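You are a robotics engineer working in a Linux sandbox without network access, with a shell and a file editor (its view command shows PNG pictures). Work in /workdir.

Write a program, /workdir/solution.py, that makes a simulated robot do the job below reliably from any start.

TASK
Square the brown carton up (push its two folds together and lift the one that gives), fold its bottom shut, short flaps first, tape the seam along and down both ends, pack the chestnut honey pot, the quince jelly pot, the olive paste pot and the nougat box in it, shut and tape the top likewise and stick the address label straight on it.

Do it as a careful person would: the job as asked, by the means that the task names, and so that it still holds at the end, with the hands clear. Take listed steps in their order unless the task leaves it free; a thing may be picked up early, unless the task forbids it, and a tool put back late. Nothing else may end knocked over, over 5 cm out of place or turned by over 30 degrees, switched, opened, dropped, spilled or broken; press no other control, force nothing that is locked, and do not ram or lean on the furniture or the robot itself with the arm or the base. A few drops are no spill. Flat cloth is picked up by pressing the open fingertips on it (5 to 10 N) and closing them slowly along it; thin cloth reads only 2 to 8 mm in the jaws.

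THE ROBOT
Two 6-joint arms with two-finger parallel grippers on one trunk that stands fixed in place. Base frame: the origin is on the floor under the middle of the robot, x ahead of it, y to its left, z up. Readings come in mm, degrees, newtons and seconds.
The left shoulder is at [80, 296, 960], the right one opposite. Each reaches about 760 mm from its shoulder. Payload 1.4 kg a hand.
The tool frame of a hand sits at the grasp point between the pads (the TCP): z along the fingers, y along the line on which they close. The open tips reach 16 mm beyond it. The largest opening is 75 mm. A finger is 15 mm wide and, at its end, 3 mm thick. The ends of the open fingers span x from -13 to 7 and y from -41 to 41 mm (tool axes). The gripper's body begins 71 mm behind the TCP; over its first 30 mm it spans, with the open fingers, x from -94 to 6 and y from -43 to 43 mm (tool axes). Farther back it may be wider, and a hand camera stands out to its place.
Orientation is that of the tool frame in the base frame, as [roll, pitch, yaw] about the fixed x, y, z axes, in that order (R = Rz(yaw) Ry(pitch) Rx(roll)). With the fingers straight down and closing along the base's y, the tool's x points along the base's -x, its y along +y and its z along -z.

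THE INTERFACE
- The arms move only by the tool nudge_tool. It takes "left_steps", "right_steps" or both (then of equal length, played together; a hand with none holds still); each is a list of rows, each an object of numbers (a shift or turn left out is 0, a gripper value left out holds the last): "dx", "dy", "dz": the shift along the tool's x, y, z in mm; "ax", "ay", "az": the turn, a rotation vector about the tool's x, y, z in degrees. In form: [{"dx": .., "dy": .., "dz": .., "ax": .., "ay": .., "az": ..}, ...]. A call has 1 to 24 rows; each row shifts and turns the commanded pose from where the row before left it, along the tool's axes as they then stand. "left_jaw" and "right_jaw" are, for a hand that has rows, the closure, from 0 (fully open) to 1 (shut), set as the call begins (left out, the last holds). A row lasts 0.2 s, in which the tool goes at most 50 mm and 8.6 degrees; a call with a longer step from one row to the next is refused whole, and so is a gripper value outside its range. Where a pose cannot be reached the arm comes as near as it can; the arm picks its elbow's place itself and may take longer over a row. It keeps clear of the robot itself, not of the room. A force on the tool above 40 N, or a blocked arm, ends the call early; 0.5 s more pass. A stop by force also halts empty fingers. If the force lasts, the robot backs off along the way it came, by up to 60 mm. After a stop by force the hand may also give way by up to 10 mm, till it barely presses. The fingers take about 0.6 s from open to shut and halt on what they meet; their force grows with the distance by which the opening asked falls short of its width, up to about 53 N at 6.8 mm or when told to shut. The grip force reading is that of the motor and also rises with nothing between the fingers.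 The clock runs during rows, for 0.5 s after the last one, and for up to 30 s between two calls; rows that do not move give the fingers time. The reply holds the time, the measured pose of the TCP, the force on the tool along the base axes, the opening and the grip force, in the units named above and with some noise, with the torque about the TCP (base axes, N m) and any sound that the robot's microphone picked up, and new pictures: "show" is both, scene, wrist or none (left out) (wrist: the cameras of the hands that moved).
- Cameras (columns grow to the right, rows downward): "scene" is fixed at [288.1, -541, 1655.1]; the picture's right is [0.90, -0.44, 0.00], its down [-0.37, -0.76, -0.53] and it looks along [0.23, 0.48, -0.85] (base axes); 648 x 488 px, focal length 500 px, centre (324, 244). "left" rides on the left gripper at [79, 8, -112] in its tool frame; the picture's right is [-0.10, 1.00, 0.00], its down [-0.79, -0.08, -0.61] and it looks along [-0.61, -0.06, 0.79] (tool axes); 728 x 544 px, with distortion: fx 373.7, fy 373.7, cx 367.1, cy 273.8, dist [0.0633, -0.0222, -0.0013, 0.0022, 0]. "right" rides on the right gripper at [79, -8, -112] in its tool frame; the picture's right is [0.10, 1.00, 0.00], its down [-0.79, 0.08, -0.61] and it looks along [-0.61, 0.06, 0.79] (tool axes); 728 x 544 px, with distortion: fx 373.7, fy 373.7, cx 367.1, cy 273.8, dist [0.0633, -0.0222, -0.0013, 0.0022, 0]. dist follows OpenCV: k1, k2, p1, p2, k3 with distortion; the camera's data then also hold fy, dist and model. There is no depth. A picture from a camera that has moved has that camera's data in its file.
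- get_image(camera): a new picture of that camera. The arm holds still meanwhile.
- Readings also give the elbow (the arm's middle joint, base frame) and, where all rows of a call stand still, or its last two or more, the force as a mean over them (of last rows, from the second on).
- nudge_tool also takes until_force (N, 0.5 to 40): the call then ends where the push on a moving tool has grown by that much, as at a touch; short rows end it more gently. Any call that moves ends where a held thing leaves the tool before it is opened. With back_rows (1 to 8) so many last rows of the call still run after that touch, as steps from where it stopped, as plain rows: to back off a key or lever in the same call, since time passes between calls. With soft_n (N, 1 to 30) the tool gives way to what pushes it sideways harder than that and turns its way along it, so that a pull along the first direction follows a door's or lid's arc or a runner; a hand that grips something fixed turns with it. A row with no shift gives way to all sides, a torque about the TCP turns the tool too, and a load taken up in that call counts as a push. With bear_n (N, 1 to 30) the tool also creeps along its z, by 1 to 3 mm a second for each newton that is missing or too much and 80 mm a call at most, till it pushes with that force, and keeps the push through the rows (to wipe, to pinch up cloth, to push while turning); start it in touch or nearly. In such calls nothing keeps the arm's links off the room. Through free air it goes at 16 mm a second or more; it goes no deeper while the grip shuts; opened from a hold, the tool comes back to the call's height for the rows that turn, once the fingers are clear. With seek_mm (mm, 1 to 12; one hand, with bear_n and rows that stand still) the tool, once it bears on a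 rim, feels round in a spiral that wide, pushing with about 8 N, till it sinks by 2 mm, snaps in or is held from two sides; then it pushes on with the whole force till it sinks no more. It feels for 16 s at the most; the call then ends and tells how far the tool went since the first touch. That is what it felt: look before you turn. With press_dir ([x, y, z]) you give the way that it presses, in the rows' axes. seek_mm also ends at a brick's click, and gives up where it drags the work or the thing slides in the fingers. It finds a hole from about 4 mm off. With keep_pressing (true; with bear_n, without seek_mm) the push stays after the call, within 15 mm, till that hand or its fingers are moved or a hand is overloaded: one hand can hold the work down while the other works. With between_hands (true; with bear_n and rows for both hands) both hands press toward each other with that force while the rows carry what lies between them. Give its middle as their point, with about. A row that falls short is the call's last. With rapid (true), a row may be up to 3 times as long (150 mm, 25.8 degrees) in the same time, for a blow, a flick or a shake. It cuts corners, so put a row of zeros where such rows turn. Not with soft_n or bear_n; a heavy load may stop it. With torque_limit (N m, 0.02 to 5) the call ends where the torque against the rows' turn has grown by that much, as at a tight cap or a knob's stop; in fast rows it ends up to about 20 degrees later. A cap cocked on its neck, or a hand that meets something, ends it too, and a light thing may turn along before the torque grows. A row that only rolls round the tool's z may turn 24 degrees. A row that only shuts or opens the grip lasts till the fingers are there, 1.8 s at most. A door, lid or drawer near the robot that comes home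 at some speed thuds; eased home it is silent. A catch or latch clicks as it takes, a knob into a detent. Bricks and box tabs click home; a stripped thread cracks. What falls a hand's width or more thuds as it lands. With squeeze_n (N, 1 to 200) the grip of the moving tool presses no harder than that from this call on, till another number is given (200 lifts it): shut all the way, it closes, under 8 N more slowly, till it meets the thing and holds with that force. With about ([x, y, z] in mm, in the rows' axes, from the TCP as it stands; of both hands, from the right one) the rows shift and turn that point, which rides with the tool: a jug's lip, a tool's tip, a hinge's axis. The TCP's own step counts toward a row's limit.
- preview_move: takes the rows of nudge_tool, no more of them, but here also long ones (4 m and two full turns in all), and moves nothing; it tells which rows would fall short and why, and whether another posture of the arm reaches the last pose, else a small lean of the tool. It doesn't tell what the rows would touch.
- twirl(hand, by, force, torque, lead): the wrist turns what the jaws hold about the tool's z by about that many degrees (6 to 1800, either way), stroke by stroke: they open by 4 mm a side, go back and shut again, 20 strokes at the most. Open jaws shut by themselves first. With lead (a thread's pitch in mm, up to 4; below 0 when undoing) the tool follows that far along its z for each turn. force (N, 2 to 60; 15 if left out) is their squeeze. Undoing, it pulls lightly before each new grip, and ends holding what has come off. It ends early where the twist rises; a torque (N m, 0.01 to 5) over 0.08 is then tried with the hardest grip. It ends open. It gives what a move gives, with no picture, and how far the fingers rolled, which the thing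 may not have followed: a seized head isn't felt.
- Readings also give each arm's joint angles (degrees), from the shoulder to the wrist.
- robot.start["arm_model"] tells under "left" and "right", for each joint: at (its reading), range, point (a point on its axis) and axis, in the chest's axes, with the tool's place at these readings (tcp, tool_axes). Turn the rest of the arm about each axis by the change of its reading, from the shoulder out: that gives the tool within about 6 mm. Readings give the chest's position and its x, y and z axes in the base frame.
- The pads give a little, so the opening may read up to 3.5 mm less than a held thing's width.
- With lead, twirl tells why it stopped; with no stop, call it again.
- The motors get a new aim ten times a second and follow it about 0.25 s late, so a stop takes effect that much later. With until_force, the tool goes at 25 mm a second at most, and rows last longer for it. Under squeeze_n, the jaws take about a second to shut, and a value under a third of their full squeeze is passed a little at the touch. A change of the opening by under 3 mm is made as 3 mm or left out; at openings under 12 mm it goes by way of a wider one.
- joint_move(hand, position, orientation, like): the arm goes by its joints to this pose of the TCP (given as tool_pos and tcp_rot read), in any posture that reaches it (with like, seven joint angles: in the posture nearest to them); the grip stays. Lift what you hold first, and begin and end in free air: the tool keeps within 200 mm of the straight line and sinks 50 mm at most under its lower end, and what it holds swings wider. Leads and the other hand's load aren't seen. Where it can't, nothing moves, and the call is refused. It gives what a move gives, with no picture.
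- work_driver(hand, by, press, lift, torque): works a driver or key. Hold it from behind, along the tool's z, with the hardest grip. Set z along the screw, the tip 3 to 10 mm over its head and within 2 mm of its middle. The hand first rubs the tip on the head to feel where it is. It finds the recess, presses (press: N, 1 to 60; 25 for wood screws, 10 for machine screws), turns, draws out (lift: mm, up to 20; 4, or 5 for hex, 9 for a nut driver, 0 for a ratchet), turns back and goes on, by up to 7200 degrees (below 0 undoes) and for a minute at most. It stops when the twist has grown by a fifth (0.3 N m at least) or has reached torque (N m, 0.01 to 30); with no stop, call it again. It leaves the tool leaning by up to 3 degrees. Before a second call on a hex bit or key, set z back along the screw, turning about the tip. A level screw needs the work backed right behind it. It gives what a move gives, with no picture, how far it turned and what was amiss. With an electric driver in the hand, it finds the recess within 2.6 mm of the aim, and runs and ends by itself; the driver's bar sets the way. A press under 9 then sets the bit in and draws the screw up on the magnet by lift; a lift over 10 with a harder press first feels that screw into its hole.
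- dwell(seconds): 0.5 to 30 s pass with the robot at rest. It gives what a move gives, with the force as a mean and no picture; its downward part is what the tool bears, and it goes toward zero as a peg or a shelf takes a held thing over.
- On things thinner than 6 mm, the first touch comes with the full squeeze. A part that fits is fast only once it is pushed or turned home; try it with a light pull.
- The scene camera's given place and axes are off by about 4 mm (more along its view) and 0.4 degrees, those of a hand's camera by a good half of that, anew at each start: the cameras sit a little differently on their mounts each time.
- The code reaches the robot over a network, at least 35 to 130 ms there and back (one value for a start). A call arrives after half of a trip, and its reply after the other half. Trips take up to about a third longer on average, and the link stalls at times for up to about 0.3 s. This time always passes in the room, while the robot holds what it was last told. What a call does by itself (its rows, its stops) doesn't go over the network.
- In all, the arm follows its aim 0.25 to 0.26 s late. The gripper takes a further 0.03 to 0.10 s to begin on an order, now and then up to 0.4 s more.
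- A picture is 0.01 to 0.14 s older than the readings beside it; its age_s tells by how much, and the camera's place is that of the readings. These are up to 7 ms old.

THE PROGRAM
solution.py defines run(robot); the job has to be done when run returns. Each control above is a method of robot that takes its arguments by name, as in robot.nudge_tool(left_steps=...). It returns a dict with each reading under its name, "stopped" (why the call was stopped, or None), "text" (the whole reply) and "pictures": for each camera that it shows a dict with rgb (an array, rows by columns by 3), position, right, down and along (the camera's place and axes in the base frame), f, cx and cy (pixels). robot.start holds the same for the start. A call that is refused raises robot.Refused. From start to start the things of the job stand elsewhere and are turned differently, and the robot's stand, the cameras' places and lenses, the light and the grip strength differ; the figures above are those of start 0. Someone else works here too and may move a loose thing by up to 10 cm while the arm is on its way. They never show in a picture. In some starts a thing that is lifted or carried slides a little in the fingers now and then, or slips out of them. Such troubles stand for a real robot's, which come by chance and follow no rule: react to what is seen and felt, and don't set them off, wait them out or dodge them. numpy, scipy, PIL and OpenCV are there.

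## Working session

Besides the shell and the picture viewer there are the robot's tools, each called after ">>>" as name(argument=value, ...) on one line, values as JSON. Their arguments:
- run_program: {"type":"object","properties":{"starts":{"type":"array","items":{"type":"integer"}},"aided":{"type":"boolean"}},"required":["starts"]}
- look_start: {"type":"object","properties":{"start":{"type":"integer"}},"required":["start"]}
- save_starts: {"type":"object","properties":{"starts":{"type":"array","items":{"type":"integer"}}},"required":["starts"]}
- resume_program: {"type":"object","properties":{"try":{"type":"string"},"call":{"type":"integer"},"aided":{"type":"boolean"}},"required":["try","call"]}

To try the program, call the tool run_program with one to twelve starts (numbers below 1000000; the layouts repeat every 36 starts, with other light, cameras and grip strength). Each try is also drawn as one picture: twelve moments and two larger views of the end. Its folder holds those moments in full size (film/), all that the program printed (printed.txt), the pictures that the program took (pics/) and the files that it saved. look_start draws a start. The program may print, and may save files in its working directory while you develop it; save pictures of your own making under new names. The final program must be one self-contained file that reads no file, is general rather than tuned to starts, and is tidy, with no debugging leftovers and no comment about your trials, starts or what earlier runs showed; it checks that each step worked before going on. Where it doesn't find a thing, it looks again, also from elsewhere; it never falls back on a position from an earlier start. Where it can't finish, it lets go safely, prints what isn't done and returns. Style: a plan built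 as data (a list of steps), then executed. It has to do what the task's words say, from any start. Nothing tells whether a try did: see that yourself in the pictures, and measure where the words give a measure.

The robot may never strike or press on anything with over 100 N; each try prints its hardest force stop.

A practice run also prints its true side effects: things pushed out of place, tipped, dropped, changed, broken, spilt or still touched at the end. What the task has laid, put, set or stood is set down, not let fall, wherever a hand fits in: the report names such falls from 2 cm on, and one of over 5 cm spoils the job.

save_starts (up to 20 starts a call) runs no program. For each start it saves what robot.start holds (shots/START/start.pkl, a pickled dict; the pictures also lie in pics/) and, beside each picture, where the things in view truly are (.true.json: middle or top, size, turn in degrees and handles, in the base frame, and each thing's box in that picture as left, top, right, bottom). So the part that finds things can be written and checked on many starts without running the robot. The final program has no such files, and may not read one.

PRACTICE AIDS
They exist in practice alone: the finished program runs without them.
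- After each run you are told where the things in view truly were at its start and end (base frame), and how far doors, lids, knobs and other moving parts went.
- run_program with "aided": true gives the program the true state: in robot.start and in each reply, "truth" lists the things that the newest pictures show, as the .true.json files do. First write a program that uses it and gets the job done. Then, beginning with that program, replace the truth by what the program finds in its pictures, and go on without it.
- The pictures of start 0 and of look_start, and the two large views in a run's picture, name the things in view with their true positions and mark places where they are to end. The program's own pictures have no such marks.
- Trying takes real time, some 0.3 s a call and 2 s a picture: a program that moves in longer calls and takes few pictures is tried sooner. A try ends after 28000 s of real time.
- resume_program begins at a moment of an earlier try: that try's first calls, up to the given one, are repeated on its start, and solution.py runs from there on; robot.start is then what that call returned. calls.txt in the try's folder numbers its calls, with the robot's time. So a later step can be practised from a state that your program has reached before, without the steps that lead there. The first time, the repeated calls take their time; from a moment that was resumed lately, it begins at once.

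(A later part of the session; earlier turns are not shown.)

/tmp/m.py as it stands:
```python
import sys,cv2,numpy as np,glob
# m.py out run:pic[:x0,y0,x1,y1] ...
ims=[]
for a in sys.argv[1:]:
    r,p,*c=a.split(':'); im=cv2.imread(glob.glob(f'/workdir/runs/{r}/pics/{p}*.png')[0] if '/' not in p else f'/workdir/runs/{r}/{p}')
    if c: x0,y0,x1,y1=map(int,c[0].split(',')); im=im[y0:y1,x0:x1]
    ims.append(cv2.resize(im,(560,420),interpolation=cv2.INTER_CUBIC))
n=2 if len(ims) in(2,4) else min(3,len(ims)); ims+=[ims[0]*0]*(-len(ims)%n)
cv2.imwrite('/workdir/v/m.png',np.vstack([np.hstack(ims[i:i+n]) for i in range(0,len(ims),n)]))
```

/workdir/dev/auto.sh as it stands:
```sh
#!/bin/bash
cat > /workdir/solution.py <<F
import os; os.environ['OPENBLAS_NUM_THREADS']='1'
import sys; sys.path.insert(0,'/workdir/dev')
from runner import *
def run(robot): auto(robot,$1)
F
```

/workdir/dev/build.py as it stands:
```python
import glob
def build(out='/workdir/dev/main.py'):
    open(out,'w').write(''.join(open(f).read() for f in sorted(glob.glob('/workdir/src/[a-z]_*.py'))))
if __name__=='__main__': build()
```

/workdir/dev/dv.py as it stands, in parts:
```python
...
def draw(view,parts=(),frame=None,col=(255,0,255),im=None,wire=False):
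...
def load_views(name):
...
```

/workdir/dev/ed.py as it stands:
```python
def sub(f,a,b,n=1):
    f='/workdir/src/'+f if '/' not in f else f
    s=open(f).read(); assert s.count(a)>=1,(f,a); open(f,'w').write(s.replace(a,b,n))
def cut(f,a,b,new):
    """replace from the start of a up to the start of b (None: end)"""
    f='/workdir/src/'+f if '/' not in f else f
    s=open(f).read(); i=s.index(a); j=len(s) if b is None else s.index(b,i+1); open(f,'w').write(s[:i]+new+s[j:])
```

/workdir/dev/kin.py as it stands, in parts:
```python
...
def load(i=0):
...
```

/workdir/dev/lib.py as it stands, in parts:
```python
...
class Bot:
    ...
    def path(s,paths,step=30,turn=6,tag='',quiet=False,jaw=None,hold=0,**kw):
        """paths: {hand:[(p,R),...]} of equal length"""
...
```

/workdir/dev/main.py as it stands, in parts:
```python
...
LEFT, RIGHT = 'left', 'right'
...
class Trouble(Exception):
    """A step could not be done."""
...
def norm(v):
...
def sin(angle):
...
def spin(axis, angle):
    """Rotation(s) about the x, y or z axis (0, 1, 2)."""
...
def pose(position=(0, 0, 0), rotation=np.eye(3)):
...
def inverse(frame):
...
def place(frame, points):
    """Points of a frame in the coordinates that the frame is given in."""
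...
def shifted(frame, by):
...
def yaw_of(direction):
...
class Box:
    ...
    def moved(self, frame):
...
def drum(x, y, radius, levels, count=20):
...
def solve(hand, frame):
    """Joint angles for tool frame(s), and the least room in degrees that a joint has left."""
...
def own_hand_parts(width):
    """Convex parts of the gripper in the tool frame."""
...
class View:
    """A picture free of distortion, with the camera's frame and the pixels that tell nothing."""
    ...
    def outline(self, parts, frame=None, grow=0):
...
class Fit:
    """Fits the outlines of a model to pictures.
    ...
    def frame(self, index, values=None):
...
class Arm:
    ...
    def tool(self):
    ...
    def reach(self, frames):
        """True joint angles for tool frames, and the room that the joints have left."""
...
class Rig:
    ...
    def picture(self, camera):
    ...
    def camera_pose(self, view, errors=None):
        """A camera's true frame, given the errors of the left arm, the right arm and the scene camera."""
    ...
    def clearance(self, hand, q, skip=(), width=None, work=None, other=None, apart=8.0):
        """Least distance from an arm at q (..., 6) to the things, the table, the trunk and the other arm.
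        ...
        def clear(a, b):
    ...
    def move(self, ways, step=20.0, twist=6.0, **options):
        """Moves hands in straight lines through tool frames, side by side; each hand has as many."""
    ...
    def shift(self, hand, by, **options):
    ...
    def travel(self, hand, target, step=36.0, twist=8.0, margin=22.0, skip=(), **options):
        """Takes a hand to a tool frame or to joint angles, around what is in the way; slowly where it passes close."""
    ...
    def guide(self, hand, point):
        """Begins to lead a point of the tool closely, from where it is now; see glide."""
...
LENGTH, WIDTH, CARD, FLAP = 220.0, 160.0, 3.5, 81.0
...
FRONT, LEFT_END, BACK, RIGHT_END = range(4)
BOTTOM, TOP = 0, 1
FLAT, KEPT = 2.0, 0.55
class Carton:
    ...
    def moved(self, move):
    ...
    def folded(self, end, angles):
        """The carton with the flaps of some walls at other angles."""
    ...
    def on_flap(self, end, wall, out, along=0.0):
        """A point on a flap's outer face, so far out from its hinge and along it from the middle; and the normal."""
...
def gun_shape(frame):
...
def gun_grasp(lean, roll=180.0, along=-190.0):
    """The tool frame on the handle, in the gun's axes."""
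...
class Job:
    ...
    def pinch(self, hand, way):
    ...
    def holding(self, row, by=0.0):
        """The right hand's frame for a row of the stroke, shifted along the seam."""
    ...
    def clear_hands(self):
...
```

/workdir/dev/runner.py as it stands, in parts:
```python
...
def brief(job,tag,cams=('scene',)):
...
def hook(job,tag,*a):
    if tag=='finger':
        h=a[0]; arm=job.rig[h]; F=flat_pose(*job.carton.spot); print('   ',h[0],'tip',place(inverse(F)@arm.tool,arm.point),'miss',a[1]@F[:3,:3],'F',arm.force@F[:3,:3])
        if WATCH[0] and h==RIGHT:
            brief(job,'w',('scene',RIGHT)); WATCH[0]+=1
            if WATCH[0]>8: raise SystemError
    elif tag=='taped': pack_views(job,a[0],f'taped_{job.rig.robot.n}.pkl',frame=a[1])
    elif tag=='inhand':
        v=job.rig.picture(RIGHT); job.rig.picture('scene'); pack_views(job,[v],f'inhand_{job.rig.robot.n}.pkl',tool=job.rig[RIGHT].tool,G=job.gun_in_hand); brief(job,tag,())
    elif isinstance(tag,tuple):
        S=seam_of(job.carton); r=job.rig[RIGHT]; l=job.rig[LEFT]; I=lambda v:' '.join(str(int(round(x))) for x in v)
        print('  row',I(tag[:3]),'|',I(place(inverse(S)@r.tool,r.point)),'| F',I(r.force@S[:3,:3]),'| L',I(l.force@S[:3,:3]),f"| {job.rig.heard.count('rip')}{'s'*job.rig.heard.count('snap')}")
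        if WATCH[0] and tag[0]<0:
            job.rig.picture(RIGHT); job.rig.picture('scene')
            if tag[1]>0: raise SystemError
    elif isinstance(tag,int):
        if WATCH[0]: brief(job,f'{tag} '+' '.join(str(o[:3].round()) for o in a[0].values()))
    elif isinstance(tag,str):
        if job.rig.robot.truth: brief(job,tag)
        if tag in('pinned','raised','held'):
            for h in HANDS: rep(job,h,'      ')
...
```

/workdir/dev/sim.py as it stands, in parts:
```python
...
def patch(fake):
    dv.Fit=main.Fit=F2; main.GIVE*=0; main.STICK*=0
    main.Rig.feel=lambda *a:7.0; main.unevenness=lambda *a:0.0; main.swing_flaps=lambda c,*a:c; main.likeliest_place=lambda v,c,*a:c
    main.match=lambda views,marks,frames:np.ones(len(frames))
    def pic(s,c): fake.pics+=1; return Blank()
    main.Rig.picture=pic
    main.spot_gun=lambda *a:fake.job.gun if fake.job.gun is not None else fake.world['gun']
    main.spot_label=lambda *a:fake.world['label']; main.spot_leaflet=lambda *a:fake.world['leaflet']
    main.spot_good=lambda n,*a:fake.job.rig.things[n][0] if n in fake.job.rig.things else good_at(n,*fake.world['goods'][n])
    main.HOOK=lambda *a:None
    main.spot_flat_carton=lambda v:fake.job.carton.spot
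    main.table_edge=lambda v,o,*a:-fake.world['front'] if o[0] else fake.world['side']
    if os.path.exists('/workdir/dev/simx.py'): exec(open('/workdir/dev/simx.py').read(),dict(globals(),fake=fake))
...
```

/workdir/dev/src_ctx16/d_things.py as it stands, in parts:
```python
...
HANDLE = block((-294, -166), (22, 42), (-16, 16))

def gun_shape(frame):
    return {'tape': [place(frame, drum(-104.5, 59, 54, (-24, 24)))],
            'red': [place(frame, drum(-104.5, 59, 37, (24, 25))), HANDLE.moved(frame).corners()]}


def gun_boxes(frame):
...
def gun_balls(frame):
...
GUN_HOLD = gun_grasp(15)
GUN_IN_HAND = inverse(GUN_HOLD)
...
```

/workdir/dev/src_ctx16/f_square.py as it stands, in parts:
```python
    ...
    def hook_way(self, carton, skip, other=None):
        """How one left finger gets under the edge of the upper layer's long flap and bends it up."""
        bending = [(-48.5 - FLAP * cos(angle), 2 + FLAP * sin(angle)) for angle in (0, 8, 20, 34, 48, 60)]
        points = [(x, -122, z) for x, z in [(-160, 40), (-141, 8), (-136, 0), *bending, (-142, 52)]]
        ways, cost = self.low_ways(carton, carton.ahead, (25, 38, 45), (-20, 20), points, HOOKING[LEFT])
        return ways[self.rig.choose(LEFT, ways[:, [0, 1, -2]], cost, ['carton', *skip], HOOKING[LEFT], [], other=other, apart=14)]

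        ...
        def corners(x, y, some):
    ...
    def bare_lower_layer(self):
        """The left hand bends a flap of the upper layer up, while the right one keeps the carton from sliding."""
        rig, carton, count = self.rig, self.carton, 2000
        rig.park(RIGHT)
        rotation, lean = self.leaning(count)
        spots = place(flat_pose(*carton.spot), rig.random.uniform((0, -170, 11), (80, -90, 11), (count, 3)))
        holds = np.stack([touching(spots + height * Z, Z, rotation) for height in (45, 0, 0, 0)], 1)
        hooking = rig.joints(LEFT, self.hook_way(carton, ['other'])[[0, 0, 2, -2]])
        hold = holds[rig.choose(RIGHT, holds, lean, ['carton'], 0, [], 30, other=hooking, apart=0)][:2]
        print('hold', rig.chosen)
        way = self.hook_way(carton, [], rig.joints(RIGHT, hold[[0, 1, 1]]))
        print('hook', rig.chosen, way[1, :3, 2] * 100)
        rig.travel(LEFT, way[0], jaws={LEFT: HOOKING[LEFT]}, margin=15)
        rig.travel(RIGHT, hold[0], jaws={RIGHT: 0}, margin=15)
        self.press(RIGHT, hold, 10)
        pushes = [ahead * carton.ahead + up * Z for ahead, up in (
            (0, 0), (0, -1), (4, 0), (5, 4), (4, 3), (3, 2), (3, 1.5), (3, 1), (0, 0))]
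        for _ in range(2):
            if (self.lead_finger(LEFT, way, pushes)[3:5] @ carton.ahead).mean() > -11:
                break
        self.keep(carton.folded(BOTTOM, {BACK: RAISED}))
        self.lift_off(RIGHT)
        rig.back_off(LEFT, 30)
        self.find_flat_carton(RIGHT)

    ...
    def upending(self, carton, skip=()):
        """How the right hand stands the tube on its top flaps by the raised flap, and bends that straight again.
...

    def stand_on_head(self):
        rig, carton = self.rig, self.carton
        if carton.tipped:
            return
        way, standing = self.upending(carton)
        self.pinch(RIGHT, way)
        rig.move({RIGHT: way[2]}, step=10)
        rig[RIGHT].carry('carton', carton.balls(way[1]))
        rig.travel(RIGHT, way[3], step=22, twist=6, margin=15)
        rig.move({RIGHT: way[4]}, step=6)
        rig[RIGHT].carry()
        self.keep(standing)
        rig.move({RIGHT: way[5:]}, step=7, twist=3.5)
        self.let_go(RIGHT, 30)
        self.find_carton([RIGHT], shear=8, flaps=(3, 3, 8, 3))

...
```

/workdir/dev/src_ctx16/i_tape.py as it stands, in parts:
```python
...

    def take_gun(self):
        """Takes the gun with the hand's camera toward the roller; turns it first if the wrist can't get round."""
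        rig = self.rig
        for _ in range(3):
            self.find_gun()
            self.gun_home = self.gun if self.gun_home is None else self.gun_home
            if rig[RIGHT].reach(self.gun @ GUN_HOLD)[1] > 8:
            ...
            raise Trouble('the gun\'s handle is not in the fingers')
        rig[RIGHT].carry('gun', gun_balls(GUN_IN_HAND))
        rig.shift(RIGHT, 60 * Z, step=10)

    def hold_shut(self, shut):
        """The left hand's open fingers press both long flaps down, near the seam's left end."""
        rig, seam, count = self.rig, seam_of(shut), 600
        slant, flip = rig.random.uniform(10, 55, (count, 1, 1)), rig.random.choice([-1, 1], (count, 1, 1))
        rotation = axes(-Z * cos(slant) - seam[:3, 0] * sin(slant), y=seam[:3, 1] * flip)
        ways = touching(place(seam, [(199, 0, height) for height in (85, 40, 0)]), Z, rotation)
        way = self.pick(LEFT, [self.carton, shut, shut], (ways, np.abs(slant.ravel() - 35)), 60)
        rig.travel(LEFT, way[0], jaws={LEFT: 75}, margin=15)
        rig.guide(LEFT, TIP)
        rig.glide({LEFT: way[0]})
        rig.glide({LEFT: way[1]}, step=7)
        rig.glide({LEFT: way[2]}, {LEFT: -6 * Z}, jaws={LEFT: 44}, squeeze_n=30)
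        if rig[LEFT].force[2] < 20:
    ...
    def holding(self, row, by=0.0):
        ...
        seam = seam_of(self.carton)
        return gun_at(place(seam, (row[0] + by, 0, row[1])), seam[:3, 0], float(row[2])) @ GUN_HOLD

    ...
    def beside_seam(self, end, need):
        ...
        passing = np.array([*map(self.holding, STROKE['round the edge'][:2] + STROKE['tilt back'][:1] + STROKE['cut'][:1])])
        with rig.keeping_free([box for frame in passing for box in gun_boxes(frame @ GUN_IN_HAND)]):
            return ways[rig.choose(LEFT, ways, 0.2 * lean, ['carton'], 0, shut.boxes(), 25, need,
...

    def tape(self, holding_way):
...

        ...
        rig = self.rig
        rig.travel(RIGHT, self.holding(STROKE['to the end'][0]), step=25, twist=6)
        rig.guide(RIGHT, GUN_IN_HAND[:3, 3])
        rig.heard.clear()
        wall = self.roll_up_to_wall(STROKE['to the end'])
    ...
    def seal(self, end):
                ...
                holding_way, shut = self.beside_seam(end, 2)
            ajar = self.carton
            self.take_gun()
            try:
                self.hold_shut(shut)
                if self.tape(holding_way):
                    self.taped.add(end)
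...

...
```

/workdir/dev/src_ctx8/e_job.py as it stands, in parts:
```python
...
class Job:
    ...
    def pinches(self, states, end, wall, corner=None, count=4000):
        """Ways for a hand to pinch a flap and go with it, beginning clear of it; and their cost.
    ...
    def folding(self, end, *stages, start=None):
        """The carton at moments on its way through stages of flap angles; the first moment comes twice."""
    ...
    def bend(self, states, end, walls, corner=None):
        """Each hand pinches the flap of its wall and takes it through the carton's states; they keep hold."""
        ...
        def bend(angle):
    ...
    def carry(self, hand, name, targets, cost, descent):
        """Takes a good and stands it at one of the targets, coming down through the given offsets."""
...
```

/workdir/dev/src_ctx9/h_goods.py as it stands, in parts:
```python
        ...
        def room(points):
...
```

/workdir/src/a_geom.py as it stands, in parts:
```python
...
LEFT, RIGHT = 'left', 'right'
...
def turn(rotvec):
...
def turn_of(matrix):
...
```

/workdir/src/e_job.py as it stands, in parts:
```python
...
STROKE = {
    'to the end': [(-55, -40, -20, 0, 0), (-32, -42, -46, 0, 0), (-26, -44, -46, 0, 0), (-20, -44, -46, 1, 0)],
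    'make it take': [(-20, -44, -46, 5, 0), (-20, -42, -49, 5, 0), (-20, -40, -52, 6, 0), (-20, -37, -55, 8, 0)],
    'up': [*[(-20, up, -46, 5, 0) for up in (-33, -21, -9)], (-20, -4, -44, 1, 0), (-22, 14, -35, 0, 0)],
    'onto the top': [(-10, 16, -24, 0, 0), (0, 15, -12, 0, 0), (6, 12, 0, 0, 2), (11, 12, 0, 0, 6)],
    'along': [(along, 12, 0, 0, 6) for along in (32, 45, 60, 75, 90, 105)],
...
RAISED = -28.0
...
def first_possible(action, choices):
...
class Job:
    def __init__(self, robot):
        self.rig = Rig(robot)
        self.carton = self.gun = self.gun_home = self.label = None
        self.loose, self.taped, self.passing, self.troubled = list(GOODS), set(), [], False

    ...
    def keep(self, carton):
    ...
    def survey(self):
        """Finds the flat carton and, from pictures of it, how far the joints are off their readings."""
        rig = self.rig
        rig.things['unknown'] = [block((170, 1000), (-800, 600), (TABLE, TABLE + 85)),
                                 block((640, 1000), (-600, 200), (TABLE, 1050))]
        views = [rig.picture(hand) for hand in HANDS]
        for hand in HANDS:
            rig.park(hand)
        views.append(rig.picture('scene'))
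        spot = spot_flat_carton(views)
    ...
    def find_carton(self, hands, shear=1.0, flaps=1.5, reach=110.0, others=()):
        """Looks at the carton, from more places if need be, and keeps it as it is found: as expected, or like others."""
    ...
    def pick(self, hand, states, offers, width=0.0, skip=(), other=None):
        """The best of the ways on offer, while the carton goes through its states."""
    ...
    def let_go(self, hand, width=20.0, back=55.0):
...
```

```bash
cd /workdir; cat > /tmp/t13.py <<'E'
exec(open('/tmp/fc.py').read().split("if __name__")[0])
import glob,json
def held(v): return inverse(gun_grasp(15+v[0],180.0,-190+v[1])@pose((0,0,v[2]),spin(2,v[3])))
def fit(view,tool):
    f=Fit(lambda v: gun_shape(tool@held(v)),np.zeros(4),(8,4,3,1),[view],48); return f
ims=[]
def show(view,tool,f):
    im=draw(view,sum(gun_shape(tool@held(np.zeros(4))).values(),[]),wire=True,col=(255,255,255))
    ims.append(cv2.resize(draw(view,sum(gun_shape(tool@held(f.values)).values(),[]),f.frame(0),im=im,wire=True),(546,408)))
for p in sorted(glob.glob('/workdir/runs/*/inhand*')):
    d=load_views(p); v=d['views'][0]; f=fit(v,d['tool']); t=d['truth'].get('red tape gun')
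    G0,G=d['tool']@GUN_IN_HAND@GUN_MIDDLE,d['tool']@held(f.values)@GUN_MIDDLE
    tl=lambda G:np.degrees(np.arccos(G[2,2]))
    print(p[14:-4],f.values,round(f.quality,2),f.matched,'| tilt',round(tl(G0)),round(tl(G)),t['tilt'],'yaw',round(yaw_of(G0[:3,0])),round(yaw_of(G[:3,0])),t['yaw'])
    if len(ims)<2: show(v,d['tool'],f)
job,n,tr=pickle.load(open('/workdir/runs/100_start169/ck_20.pkl','rb')); arm=job.rig[RIGHT]
for n in (821,830):
    pic=json.load(open(f'/workdir/runs/101_start169/pics/{n}_right.json')); pic['rgb']=cv2.imread(f'/workdir/runs/101_start169/pics/{n}_right.png')[:,:,::-1]
    v=View(RIGHT,pic,job.rig.casts[RIGHT]); v.q=solve(RIGHT, v.read @ inverse(arm.given_mount))[0]; v.frame=job.rig.camera_pose(v); tool=v.frame@inverse(arm.mount)
    v.hidden|=v.outline(own_hand_parts(21.8), arm.mount, grow=8)
    f=fit(v,tool); G0,G=tool@GUN_IN_HAND@GUN_MIDDLE,tool@held(f.values)@GUN_MIDDLE
    print(n,f.values,round(f.quality,2),f.matched,'| tilt',round(tl(G0)),round(tl(G)),'yaw',round(yaw_of(G0[:3,0])),round(yaw_of(G[:3,0])),G0[:3,3],G[:3,3]); show(v,tool,f)
cv2.imwrite('/workdir/v/m.png',np.vstack([np.hstack(ims[:2]),np.hstack(ims[2:4])]))
E
python /tmp/t13.py
```

```text
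085_start3/inhand_364 [-5.1  0.1 -5.4  0.6] 0.86 78 | tilt 87 82 88 yaw 134 150 130.0
085_start3/inhand_394 [-4.7 -0.8 -3.9  0.4] 0.72 65 | tilt 90 85 90 yaw -108 -138 -18.0
085_start3/inhand_423 [-4.5 -0.2 -4.5 -0.1] 0.76 32 | tilt 89 86 90 yaw -55 -63 -54.0
086_start30/inhand_392 [-5.1  0.2 -3.   0.1] 0.86 77 | tilt 87 82 88 yaw 129 145 127.0
086_start30/inhand_421 [0. 0. 0. 0.] 0.0 0 | tilt 87 87 86 yaw 140 140 141.0
821 [ 4.6 -0.5 -2.1  0.3] 0.83 67 | tilt 90 93 yaw 123 117 [ 562.9 -334.   842. ] [ 567.8 -330.4  841.3]
830 [ 0.1 -1.  -4.7  0.5] 0.83 70 | tilt 90 90 yaw 123 123 [ 550.9 -319.6  868.8] [ 554.4 -316.3  866.8]
```

View /workdir/v/m.png

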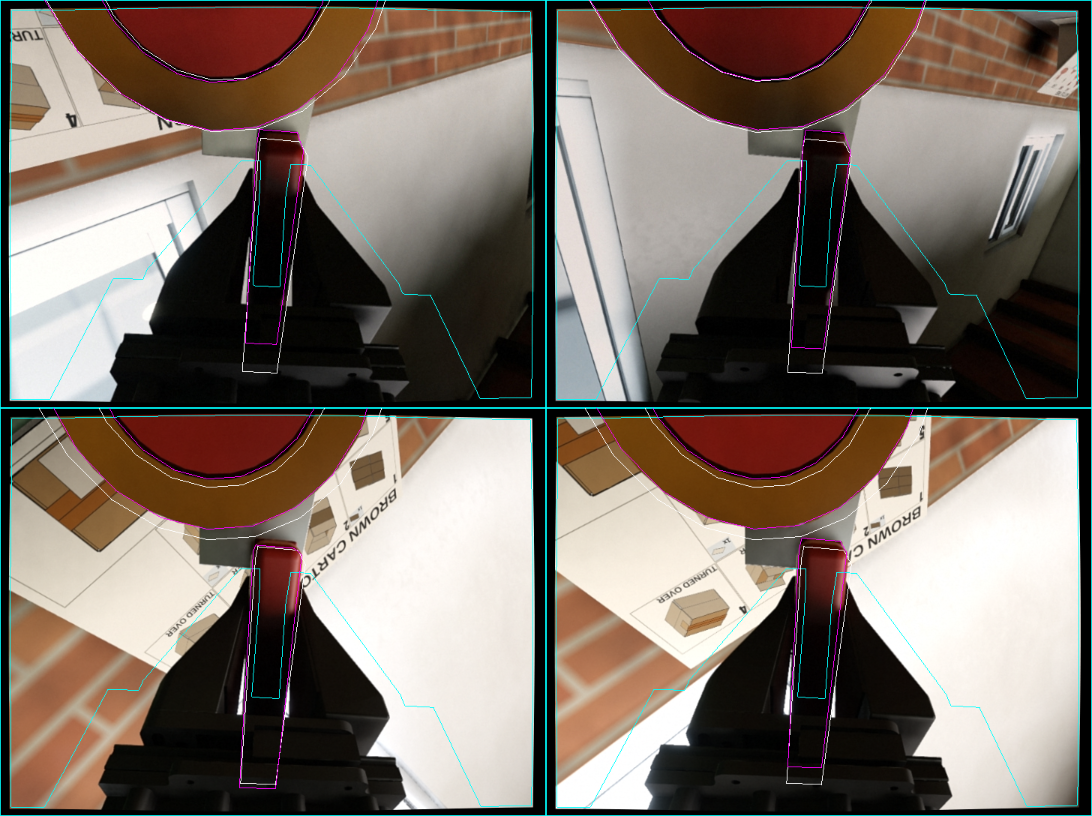

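```bash
cd /workdir; grep -n "^def nudged\|^def change_between\|^def partway\|^def shifted" -A5 src/a_geom.py | head -32; cat > /tmp/t14.py <<'E'
exec(open('/tmp/fc.py').read().split("if __name__")[0])
for run,ck in (('100_start169',20),('100_start117',8),('095_start127',20)):
    job,n,tr=pickle.load(open(f'/workdir/runs/{run}/ck_{ck}.pkl','rb')); rows=sum(STROKE.values(),[]); H=np.array([job.holding(r) for r in rows]); o=[]
    for p in (-5,0,4,8,12,16):
        G=inverse(gun_grasp(15+p)); full=H@GUN_IN_HAND@inverse(G); res=[]
        for share in (1,.5,0):
            R=spin(1,0.0)@turn(share*turn_of((GUN_IN_HAND@inverse(G))[:3,:3]))
            T=H@pose(GUN_IN_HAND[:3,3],R)@pose(-G[:3,3]); q,room=job.rig[RIGHT].reach(T); res.append(f"{room.min():.0f}/{job.rig.clearance(RIGHT,q,['carton','gun','other'],22).min():.0f}")
        o.append(f'{p}: '+' '.join(res))
    print(run,*o,sep=' | ')
E
python /tmp/t14.py
```

```text
104:def shifted(frame, by):
105-    return pose(by) @ frame
106-
107-
108-def turned(frame, rotvec, about):
109-    return pose(about) @ pose(rotation=turn(rotvec)) @ pose(-np.asarray(about, float)) @ frame
--
120:def nudged(frame, change):
121-    """A frame shifted by change[:3] and turned on the spot by change[3:]."""
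122-    return pose(frame[:3, 3] + change[:3], turn(change[3:]) @ frame[:3, :3])
123-
124-
125:def change_between(a, b):
126-    return np.r_[b[:3, 3] - a[:3, 3], turn_of(b[:3, :3] @ a[:3, :3].T)]
127-
128-
129:def partway(a, b, share):
130-    return nudged(a, share * change_between(a, b))
131-
132-
133-def between(a, b, step=12.0, twist=4.0):
134-    """Poses along the straight way from a (left out) to b."""
100_start169 | -5: 22/3 21/8 20/12 | 0: 19/2 19/2 19/2 | 4: 16/4 17/1 17/-1 | 8: 14/8 15/3 16/-2 | 12: 11/9 13/5 15/-4 | 16: 10/-8 11/6 14/-5
100_start117 | -5: 20/43 19/44 19/46 | 0: 17/41 17/41 17/41 | 4: 15/39 16/38 16/38 | 8: 15/38 14/36 15/29 | 12: 13/37 14/34 14/21 | 16: 5/37 13/33 13/13
095_start127 | -5: 16/-6 16/-3 16/-0 | 0: 14/-1 14/-1 14/-1 | 4: 12/4 13/1 13/-2 | 8: 9/7 10/3 12/-2 | 12: 8/9 9/5 10/-4 | 16: 7/4 7/6 9/-9
```

```bash
cd /workdir; python - <<'E'
import sys; sys.path.insert(0,'/workdir/dev')
from ed import *
sub('/workdir/dev/runner.py',"""        if WATCH[0] and h==RIGHT:
            brief(job,'w',('scene',RIGHT)); WATCH[0]+=1
            if WATCH[0]>8: raise SystemError""","""        if WATCH[0] and h==LEFT:
            brief(job,'w',('scene',LEFT,RIGHT)); WATCH[0]+=1
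            if WATCH[0]>9: raise SystemError""")
E
dev/auto.sh "('100_start213',2,5),('100_start137',2,5)"; echo "WATCH[0]=1" >> solution.py; grep -h "== 2 call" runs/100_start{213,137}/log.txt
```

```text
== 2 call 147 t251.4
== 2 call 115 t196.0
```

>>> resume_program(try="100_start137", call=115, aided=true)

```text
start 137: the program ran to its end; ended at 232 s after 51 calls; force stops 0; side effects: pacco back is still touched; picture: runs/102_start137/film.png
truly, at the start (base frame, mm): brown carton middle [441.0, -141.0, 722.0], turned -104.0 degrees; chestnut honey pot middle [441.0, 118.0, 753.0], turned 141.0 degrees; brown carton inside top [398.0, -130.0, 803.0], turned -104.0 degrees; quince jelly pot middle [336.0, 85.0, 753.0], turned 161.0 degrees; olive paste pot middle [440.0, 235.0, 753.0], turned -100.0 degrees; nougat box middle [340.0, 286.0, 755.0], turned -13.0 degrees; address label middle [624.0, 23.0, 795.0], turned -80.0 degrees; brown carton left bottom flap middle [364.0, -91.0, 728.0], turned to 0.0 degrees (shut 90.0, open 0.0); brown carton front bottom flap middle [353.0, -119.0, 722.0], turned to 0.0 degrees (shut 90.0, open 0.0); brown carton left wall middle [449.0, -112.0, 728.0], turned to 2.0 degrees (shut 90.0, open 0.0); brown carton back bottom flap middle [315.0, -274.0, 731.0], turned to 0.0 degrees (shut 90.0, open 0.0); brown carton right bottom flap middle [311.0, -305.0, 725.0], turned to -0.0 degrees (shut 90.0, open 0.0); brown carton back wall middle [404.0, -296.0, 731.0], turned to 178.0 degrees (shut 90.0, open 0.0); brown carton left top flap middle [534.0, -132.0, 728.0], turned to 0.0 degrees (shut 90.0, open 0.0); brown carton right wall middle [396.0, -326.0, 725.0], turned to 2.0 degrees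 (shut 90.0, open 0.0); brown carton front top flap middle [530.0, -162.0, 722.0], turned to 0.0 degrees (shut 90.0, open 0.0)
truly, at the end (base frame, mm): chestnut honey pot middle [438.0, 358.0, 753.0], turned -21.0 degrees; brown carton inside top [457.0, -140.0, 807.0], turned -112.0 degrees; quince jelly pot middle [521.0, 296.0, 753.0], turned -94.0 degrees; olive paste pot middle [440.0, 235.0, 753.0], turned -100.0 degrees; nougat box middle [340.0, 286.0, 755.0], turned -13.0 degrees; address label middle [624.0, 23.0, 795.0], turned -80.0 degrees; brown carton back wall middle [438.0, -303.0, 729.0], turned to 178.0 degrees (shut 90.0, open 0.0); brown carton back top flap middle [523.0, -337.0, 730.0], turned to -1.3 degrees (shut 90.0, open 0.0); brown carton right wall middle [427.0, -330.0, 722.0], turned to 2.0 degrees (shut 90.0, open 0.0); brown carton right top flap middle [508.0, -363.0, 723.0], turned to 1.3 degrees (shut 90.0, open 0.0); brown carton back bottom flap middle [356.0, -269.0, 743.0], turned to -19.0 degrees (shut 90.0, open 0.0); brown carton right bottom flap middle [346.0, -297.0, 722.0], turned to 0.0 degrees (shut 90.0, open 0.0); brown carton front bottom flap middle [414.0, -120.0, 726.0], turned to 0.2 degrees (shut 90.0, open 0.0); brown carton front top flap middle [583.0, -189.0, 726.0], turned to 1.3 degrees (shut 90.0, open 0.0); brown carton left bottom flap middle [429.0, -94.0, 733.0], turned to 0.0 degrees (shut 90.0, open 0.0); brown carton left wall middle [510.0, -127.0, 733.0], turned to 2.0 degrees (shut 90.0, open 0.0)
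truly, parts that move: brown carton left bottom flap turns from 90 (shut) to 0 (open) degrees: 0 at the start, 0 to 0 on the way, 0 at the end; brown carton front bottom flap turns from 90 (shut) to 0 (open) degrees: 0 at the start, 0 to 0.2 on the way, 0.2 at the end; brown carton left wall turns from 90 (shut) to 0 (open) degrees: 2 at the start, 2 to 2 on the way, 2 at the end; brown carton back bottom flap turns from 90 (shut) to 0 (open) degrees: 0 at the start, -44.2 to 0 on the way, -19 at the end; brown carton right bottom flap turns from 90 (shut) to 0 (open) degrees: -0 at the start, -0 to -0 on the way, 0 at the end; brown carton back wall turns from 90 (shut) to 0 (open) degrees: 178 at the start, 178 to 178 on the way, 178 at the end; brown carton left top flap turns from 90 (shut) to 0 (open) degrees: 0 at the start, 0 to 0 on the way, 0 at the end; brown carton right wall turns from 90 (shut) to 0 (open) degrees: 2 at the start, 2 to 2 on the way, 2 at the end
('100_start137', 2, 5) 196.0 196.4
3 square the carton up: SystemError() @attempt/square_up/bare_lower_layer/lead_finger/hook 53s cpu2
```

```bash
cd /workdir; grep  "tip\|\[w\]\|^ho" runs/102_start137/log.txt | tr -s ' ' | cut -c1-130 | head -20; ls runs/102_start137/pics | grep png | tr '\n' ' '
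```

```text
hold [33. 30.7 1.1]
hook [17.5 16.7 8.1] [ 54.4 -31.1 -78. ]
 l tip [-140.3 -122.1 9. ] miss [-0.2 1.3 0.6] F [-3.8 5.8 1. ]
 [w] #131 bB0 fB0 lB0 rB0 C[496,-154,726] y-112 t2 lw2 bT0 fT0 rT0
 l tip [-138.3 -121.9 0.8] miss [2.9 1. 0.8] F [-7. 5.8 8.5]
 [w] #135 bB0 fB0 lB0 rB0 C[496,-154,726] y-112 t2 lw2 bT0 fT0 rT0
 l tip [-126.9 -117.5 5. ] miss [-2. -3.4 -1.4] F [-8.7 4.5 1.4]
 [w] #139 bB-0 fB0 lB0 rB0 C[496,-154,726] y-112 t2 bT0 fT0 rT0
 l tip [-124.5 -118.4 19.7] miss [-3.3 -2.5 -5.3] F [-5.2 0.5 -4.6]
 [w] #143 bB-8 fB0 lB0 rB0 C[496,-154,726] y-112 t2 bT0 fT0 rT0
 l tip [-123. -117. 24.4] miss [ 3.9 -4.5 0.7] F [-13.6 7.1 -0.4]
 [w] #147 bB-11 fB0 lB0 rB0 C[497,-154,727] y-112 t2 bT-1 fT1 rT1
 l tip [-120.7 -117.3 32.9] miss [10.6 -4.2 9.7] F [-11.4 4.6 -2.4]
 [w] #151 bB-14 fB0 lB0 rB0 C[498,-154,728] y-112 t3 bT-2 fT2 rT2
 l tip [-115.2 -117.2 45.9] miss [18.1 -4.3 11.7] F [-16.2 9.3 0.6]
 [w] #155 bB-23 fB0 lB0 rB0 C[498,-154,728] y-112 t3 bT-3 fT3 rT3
 l tip [-100.5 -119.2 58.7] miss [17.2 -2.2 9. ] F [-13.2 7. 1. ]
 [w] #159 bB-44 fB0 lB0 rB0 C[499,-155,727] y-112 t3 bT-2 fT2 rT2
 l tip [-138.1 -132.2 47.7] miss [ 1.6 10.7 -0.3] F [ 4.5 -5.9 -1.8]
 [w] #163 bB-19 fB0 lB0 rB0 C[499,-154,726] y-112 t2 lw2 bT-1 fT1 rT1
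141_scene.png 142_scene.png 144_left.png 156_scene.png 157_left.png 158_right.png 160_scene.png 161_left.png 162_right.png 164_scene.png 165_left.png 166_right.png 168_scene.png 169_left.png 170_right.png 172_scene.png 173_left.png 174_right.png 176_scene.png 177_left.png 178_right.png 180_scene.png 181_left.png 182_right.png 184_scene.png 185_left.png 186_right.png 188_scene.png 189_left.png 190_right.png 191_scene.png 192_left.png 193_right.png 
```

```bash
cd /workdir; python /tmp/m.py 102_start137:180_scene:150,130,470,370 102_start137:169_left:180,50,580,350 102_start137:181_left:180,50,580,350 102_start137:182_right && echo ok
```

```text
ok
```

View /workdir/v/m.png

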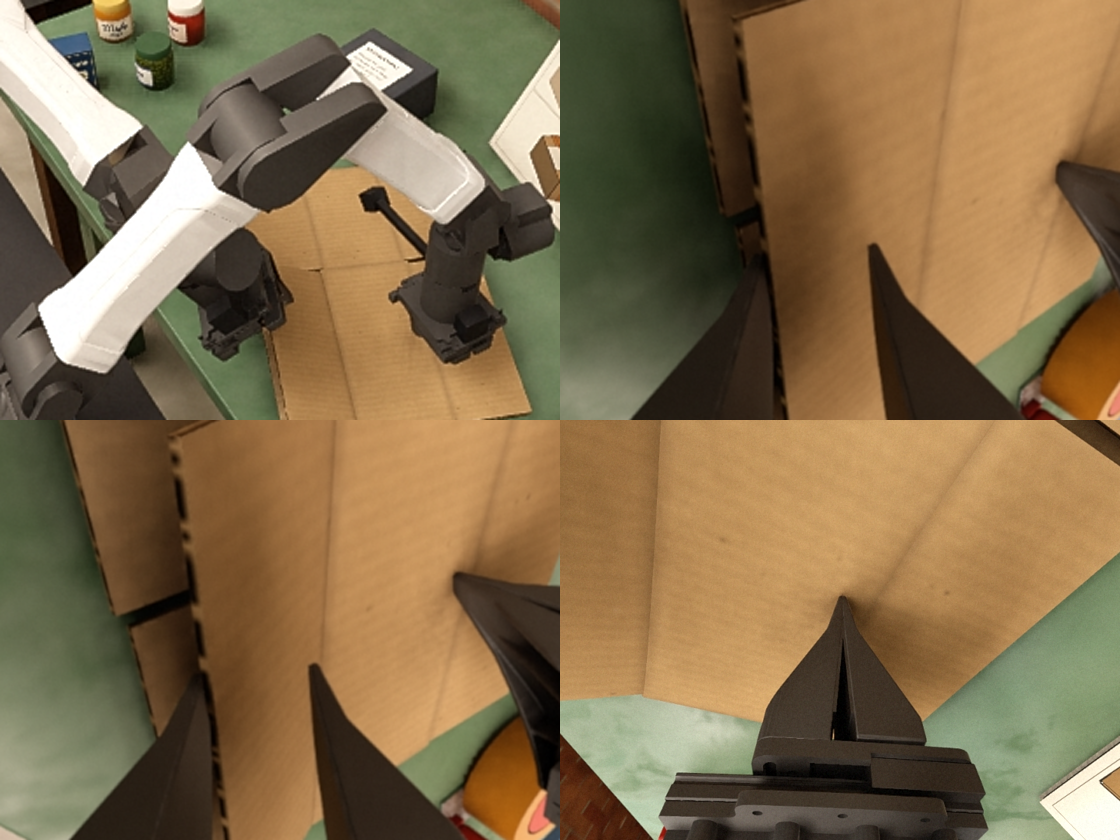

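```bash
cd /workdir; python - <<'E'
import sys; sys.path.insert(0,'/workdir/dev')
from ed import *
sub('f_square.py','2 + FLAP * sin(angle)) for angle in (0, 8, 20, 34, 48, 60)]','2 + FLAP * sin(angle) + angle / 6) for angle in (0, 8, 20, 34, 48, 60)]')
sub('f_square.py','''        pushes = [ahead * carton.ahead + up * Z for ahead, up in (
            (0, 0), (0, -1), (4, 0), (5, 4), (4, 3), (3, 2), (3, 1.5), (3, 1), (0, 0))]''','''        pushes = [ahead * carton.ahead + up * Z for ahead, up in ((0, 0), (0, -1), (4, 0), (5, 4), *[(3, 0)] * 4, (0, 0))]''')
sub('f_square.py','''        rig, carton = self.rig, self.carton
        if carton.tipped:
            return
        way, standing = self.upending(carton)
''','''        rig = self.rig
        if self.carton.tipped:
            return
        if self.troubled and self.carton.flaps[BOTTOM, BACK] > RAISED + 8:
            self.raise_flap()
        carton, (way, standing) = self.carton, self.upending(self.carton)
''')
sub('f_square.py','''    def stand_on_head(self):''','''    def raise_flap(self):
        """Pinches the lying tube's upper flap and bends it up, with the hand that has room."""
        def tried(hand, corner, angle):
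            self.bend(self.folding(BOTTOM, {BACK: angle}, {BACK: KEPT * angle}), BOTTOM, {hand: BACK}, corner)
            return hand
        ways = [(hand, corner, angle) for angle in (-55, -42) for hand, corner in ((LEFT, Y), (LEFT, None), (RIGHT, None), (RIGHT, -Y))]
        self.let_go(first_possible(lambda how: tried(*how), ways))
        self.clear_hands()
        self.find_carton([RIGHT], 4, (3, 3, 8, 3))

    def stand_on_head(self):''')
# gun in hand
sub('d_things.py','''def gun_shape(frame):
    return {'tape': [place(frame, drum(-104.5, 59, 54, (-24, 24)))],
            'red': [place(frame, drum(-104.5, 59, 37, (24, 25))), HANDLE.moved(frame).corners()]}
''','''def gun_shape(frame, handle=True):
    return {'tape': [place(frame, drum(-104.5, 59, 54, (-24, 24)))],
            'red': [place(frame, drum(-104.5, 59, 37, (24, 25)))] + [HANDLE.moved(frame).corners()] * handle}
''')
sub('e_job.py','self.carton = self.gun = self.gun_home = self.label = None','self.carton = self.gun = self.gun_home = self.label = None\n        self.gun_hold = GUN_HOLD')
sub('i_tape.py','''    def take_gun(self):
        """Takes the gun with the hand's camera toward the roller; turns it first if the wrist can't get round."""''','''    def gun_in_hand(self, guess, spread):
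        """The gun's frame in the axes of the hand that holds it, as its camera shows it."""
        view, tool = self.rig.picture(RIGHT), self.rig[RIGHT].tool
        fit = Fit(lambda off: gun_shape(tool @ pose(off[:3], turn(off[3:])) @ guess, handle=False), np.zeros(6), spread,
                  [view], 48, sway=lambda *_: view.frame)
        print('   in hand', fit.values, round(fit.quality, 2))
        return pose(fit.values[:3], turn(fit.values[3:])) @ guess if fit.quality > 0.4 else guess

    def take_gun(self):
        """Takes the gun with the hand's camera toward the roller; turns it first if the wrist can't get round.

        Tells how it lay in the hand before it was lifted.
        """''')
sub('i_tape.py','''        rig[RIGHT].carry('gun', gun_balls(GUN_IN_HAND))
        rig.shift(RIGHT, 60 * Z, step=10)
''','''        rig[RIGHT].carry('gun', gun_balls(GUN_IN_HAND))
        as_taken = self.gun_in_hand(GUN_IN_HAND, (3, 3, 3, .3, .3, .3))
        rig.shift(RIGHT, 60 * Z, step=10)
        return as_taken

    def set_gun(self, as_taken):
        """Takes the gun to where the stroke begins, and sees how far it has sagged in the fingers."""
        self.gun_hold = GUN_HOLD
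        self.rig.travel(RIGHT, self.holding(STROKE['to the end'][0]), step=25, twist=6)
        sagged = self.gun_in_hand(as_taken, (1.5, .3, 1.5, .5, 8, .5)) @ inverse(as_taken)
        if norm(turn_of(sagged[:3, :3])) > 14:
            raise Trouble('the gun has slid in the fingers')
        self.gun_hold = GUN_HOLD @ inverse(sagged)
        self.rig.guide(RIGHT, inverse(self.gun_hold)[:3, 3])
''')
sub('i_tape.py','float(row[2])) @ GUN_HOLD','float(row[2])) @ self.gun_hold')
sub('i_tape.py','gun_boxes(frame @ GUN_IN_HAND)','gun_boxes(frame @ inverse(self.gun_hold))')
sub('i_tape.py','''        rig.travel(RIGHT, self.holding(STROKE['to the end'][0]), step=25, twist=6)
        rig.guide(RIGHT, GUN_IN_HAND[:3, 3])
        rig.heard.clear()''','''        rig.heard.clear()''')
sub('i_tape.py','''            ajar = self.carton
            self.take_gun()
            try:
                self.hold_shut(shut)
''','''            ajar, as_taken = self.carton, self.take_gun()
            try:
                self.hold_shut(shut)
                self.set_gun(as_taken)
''')
E
python dev/build.py; cat > /tmp/t11.py <<'E'
exec(open('/tmp/fc.py').read().split("if __name__")[0])
import io,contextlib
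for run in ('100_start213','100_start117','100_start158','095_start114'):
    job,n,tr=pickle.load(open(f'/workdir/runs/{run}/ck_3.pkl','rb'))
    carton=job.carton.folded(BOTTOM,{BACK:-3}); job.keep(carton); o=[]
    for angle in (-55,-42):
      for hand,corner in ((LEFT, Y), (LEFT, None), (RIGHT, None), (RIGHT, -Y)):
        states=job.folding(BOTTOM, {BACK: angle}, {BACK: KEPT * angle})
        try:
            with contextlib.redirect_stdout(io.StringIO()): job.pick(hand, states, job.pinches(states, BOTTOM, BACK,corner), 16,['other'])
            o.append(f'{job.rig.chosen.round().astype(int)}')
        except NoRoom: o.append('x')
    print(run,*o)
E
python /tmp/t11.py
```

```text
100_start213 x x x x x x x x
100_start117 x x x x x x x x
100_start158 x x x x x x x x
095_start114 x x x x x x x x
```

```bash
cd /workdir; python - <<'E'
import sys; sys.path.insert(0,'/workdir/dev')
from ed import *
cut('f_square.py','    def raise_flap','        rig.move({RIGHT: way[2]}, step=10)','''    def stand_on_head(self):
        rig, carton = self.rig, self.carton
        if carton.tipped:
            return
        raised = carton.folded(BOTTOM, {BACK: min(carton.flaps[BOTTOM, BACK], RAISED + 2)})
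        way, standing = self.upending(raised)
        self.pinch(RIGHT, shifted(way[:2], carton.on_flap(BOTTOM, BACK, 60)[0] - raised.on_flap(BOTTOM, BACK, 60)[0]))
''')
sub('/workdir/dev/sim.py','main.unevenness=lambda *a:0.0;','main.unevenness=lambda *a:0.0; main.Job.gun_in_hand=lambda s,g,sp:pose(rotation=spin(1,RNG[0].uniform(-8,8)*(sp[4]>1)))@g;')
E
python dev/build.py; dev/auto.sh "('100_start213',3,7),('100_start169',20,22),('100_start137',2,5)"
```

```text
(no output)
```

>>> resume_program(try="100_start169", call=733, aided=true)

```text
start 169: the program ran to its end; ended at 1317 s after 3 calls; force stops 0; side effects: none; picture: runs/103_start169/film.png
truly, at the start (base frame, mm): brown carton middle [359.0, -144.0, 722.0], turned -79.0 degrees; chestnut honey pot middle [252.0, 53.0, 753.0], turned 41.0 degrees; brown carton inside top [315.0, -153.0, 803.0], turned -79.0 degrees; quince jelly pot middle [253.0, 137.0, 753.0], turned 174.0 degrees; olive paste pot middle [404.0, 35.0, 753.0], turned 62.0 degrees; nougat box middle [412.0, 217.0, 755.0], turned -81.0 degrees; address label middle [513.0, 92.0, 795.0], turned -105.0 degrees; brown carton left bottom flap middle [267.0, -132.0, 728.0], turned to 0.0 degrees (shut 90.0, open 0.0); brown carton front bottom flap middle [269.0, -162.0, 722.0], turned to 0.0 degrees (shut 90.0, open 0.0); brown carton left wall middle [353.0, -114.0, 728.0], turned to 2.0 degrees (shut 90.0, open 0.0); brown carton left top flap middle [438.0, -97.0, 728.0], turned to 0.0 degrees (shut 90.0, open 0.0); brown carton front top flap middle [448.0, -126.0, 722.0], turned to 0.0 degrees (shut 90.0, open 0.0); brown carton back bottom flap middle [301.0, -319.0, 731.0], turned to 0.0 degrees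 (shut 90.0, open 0.0); brown carton back wall middle [390.0, -301.0, 731.0], turned to 178.0 degrees (shut 90.0, open 0.0); brown carton right bottom flap middle [311.0, -347.0, 725.0], turned to -0.0 degrees (shut 90.0, open 0.0); brown carton right wall middle [396.0, -330.0, 725.0], turned to 2.0 degrees (shut 90.0, open 0.0)
truly, at the end (base frame, mm): brown carton middle [354.0, -162.0, 772.0], turned 122.0 degrees; address label middle [513.0, 92.0, 795.0], turned -105.0 degrees; brown carton front top flap middle [381.0, -146.0, 848.0], turned to 51.6 degrees (shut 90.0, open 0.0); brown carton back top flap middle [464.0, -90.0, 848.0], turned to 52.5 degrees (shut 90.0, open 0.0); brown carton left top flap middle [460.0, -178.0, 820.0], turned to 88.3 degrees (shut 90.0, open 0.0); brown carton right top flap middle [386.0, -57.0, 820.0], turned to 88.4 degrees (shut 90.0, open 0.0); brown carton left wall middle [482.0, -212.0, 772.0], turned to 88.5 degrees (shut 90.0, open 0.0); brown carton right wall middle [364.0, -23.0, 772.0], turned to 88.5 degrees (shut 90.0, open 0.0); brown carton back wall middle [491.0, -73.0, 772.0], turned to 91.5 degrees (shut 90.0, open 0.0); red tape gun middle [419.0, -470.0, 749.0], turned 38.0 degrees; label feeder middle [538.0, 86.0, 757.0], turned -105.0 degrees
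truly, parts that move: brown carton left bottom flap turns from 90 (shut) to 0 (open) degrees: 0 at the start, 0 to 0 on the way, 0 at the end; brown carton front bottom flap turns from 90 (shut) to 0 (open) degrees: 0 at the start, 0 to 0 on the way, 0 at the end; brown carton left wall turns from 90 (shut) to 0 (open) degrees: 2 at the start, 2 to 88.5 on the way, 88.5 at the end; brown carton left top flap turns from 90 (shut) to 0 (open) degrees: 0 at the start, 0 to 88.3 on the way, 88.3 at the end; brown carton front top flap turns from 90 (shut) to 0 (open) degrees: 0 at the start, 0 to 51.6 on the way, 51.6 at the end; brown carton back bottom flap turns from 90 (shut) to 0 (open) degrees: 0 at the start, 0 to 0 on the way, 0 at the end; brown carton back wall turns from 90 (shut) to 0 (open) degrees: 178 at the start, 91.5 to 178 on the way, 91.5 at the end; brown carton right bottom flap turns from 90 (shut) to 0 (open) degrees: -0 at the start, -0 to -0 on the way, -0 at the end
('100_start169', 20, 22) 1315.9 1316.3
21 tape its top: AttributeError("'Job' object has no attribute 'gun_hold'") @attempt/seal/beside_seam/holding 2s cpu0
```

>>> resume_program(try="100_start213", call=211, aided=true)

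```text
start 213: the program ran to its end; ended at 524 s after 73 calls; force stops 0; side effects: none; picture: runs/104_start213/film.png
truly, at the start (base frame, mm): brown carton middle [445.0, -180.0, 722.0], turned -90.0 degrees; chestnut honey pot middle [295.0, -5.0, 753.0], turned -156.0 degrees; brown carton inside top [400.0, -180.0, 803.0], turned -90.0 degrees; quince jelly pot middle [359.0, 137.0, 753.0], turned 119.0 degrees; olive paste pot middle [467.0, -20.0, 753.0], turned 8.0 degrees; nougat box middle [470.0, 124.0, 755.0], turned 159.0 degrees; address label middle [560.0, 40.0, 795.0], turned -90.0 degrees; brown carton left bottom flap middle [358.0, -150.0, 728.0], turned to 0.0 degrees (shut 90.0, open 0.0); brown carton front bottom flap middle [354.0, -180.0, 722.0], turned to 0.0 degrees (shut 90.0, open 0.0); brown carton left wall middle [445.0, -150.0, 728.0], turned to 2.0 degrees (shut 90.0, open 0.0); brown carton back bottom flap middle [354.0, -340.0, 731.0], turned to 0.0 degrees (shut 90.0, open 0.0); brown carton left top flap middle [532.0, -150.0, 728.0], turned to 0.0 degrees (shut 90.0, open 0.0); brown carton right bottom flap middle [357.0, -370.0, 725.0], turned to -0.0 degrees (shut 90.0, open 0.0); brown carton back wall middle [445.0, -340.0, 731.0], turned to 178.0 degrees (shut 90.0, open 0.0); brown carton front top flap middle [536.0, -180.0, 722.0], turned to 0.0 degrees (shut 90.0, open 0.0); label feeder middle [586.0, 40.0, 757.0], turned -90.0 degrees
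truly, at the end (base frame, mm): brown carton middle [496.0, -73.0, 851.0], turned 124.0 degrees; chestnut honey pot middle [431.0, 339.0, 753.0], turned -19.0 degrees; brown carton inside top [428.0, -120.0, 896.0], turned 124.0 degrees; quince jelly pot middle [427.0, 225.0, 753.0], turned 98.0 degrees; olive paste pot middle [509.0, 276.0, 753.0], turned 69.0 degrees; nougat box middle [470.0, 124.0, 755.0], turned 159.0 degrees; address label middle [560.0, 40.0, 795.0], turned -90.0 degrees; brown carton back bottom flap middle [358.0, -163.0, 943.0], turned to -0.6 degrees (shut 90.0, open 0.0); brown carton right bottom flap middle [374.0, -41.0, 934.0], turned to 27.6 degrees (shut 90.0, open 0.0); brown carton left bottom flap middle [490.0, -210.0, 939.0], turned to -0.3 degrees (shut 90.0, open 0.0); brown carton back wall middle [358.0, -162.0, 851.0], turned to 91.6 degrees (shut 90.0, open 0.0); brown carton front bottom flap middle [496.0, -74.0, 943.0], turned to 0.0 degrees (shut 90.0, open 0.0); brown carton right wall middle [364.0, -26.0, 851.0], turned to 88.4 degrees (shut 90.0, open 0.0); brown carton left wall middle [490.0, -210.0, 851.0], turned to 88.4 degrees (shut 90.0, open 0.0); brown carton back top flap middle [359.0, -162.0, 760.0], turned to 1.2 degrees (shut 90.0, open 0.0); brown carton right top flap middle [364.0, -26.0, 764.0], turned to 0.4 degrees (shut 90.0, open 0.0)
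truly, parts that move: brown carton left bottom flap turns from 90 (shut) to 0 (open) degrees: 0 at the start, -1 to 0.3 on the way, -0.3 at the end; brown carton front bottom flap turns from 90 (shut) to 0 (open) degrees: 0 at the start, -3.9 to 1.4 on the way, 0 at the end; brown carton left wall turns from 90 (shut) to 0 (open) degrees: 2 at the start, 2 to 133.2 on the way, 88.4 at the end; brown carton back bottom flap turns from 90 (shut) to 0 (open) degrees: 0 at the start, -21.1 to 0 on the way, -0.6 at the end; brown carton left top flap turns from 90 (shut) to 0 (open) degrees: 0 at the start, -6.4 to 0 on the way, -0.6 at the end; brown carton right bottom flap turns from 90 (shut) to 0 (open) degrees: -0 at the start, -0.6 to 51.5 on the way, 27.6 at the end; brown carton back wall turns from 90 (shut) to 0 (open) degrees: 178 at the start, 46.8 to 178 on the way, 91.6 at the end; brown carton front top flap turns from 90 (shut) to 0 (open) degrees: 0 at the start, 0 to 7.1 on the way, 1 at the end
('100_start213', 3, 7) 357.4 359.8
done 203s cpu18
```

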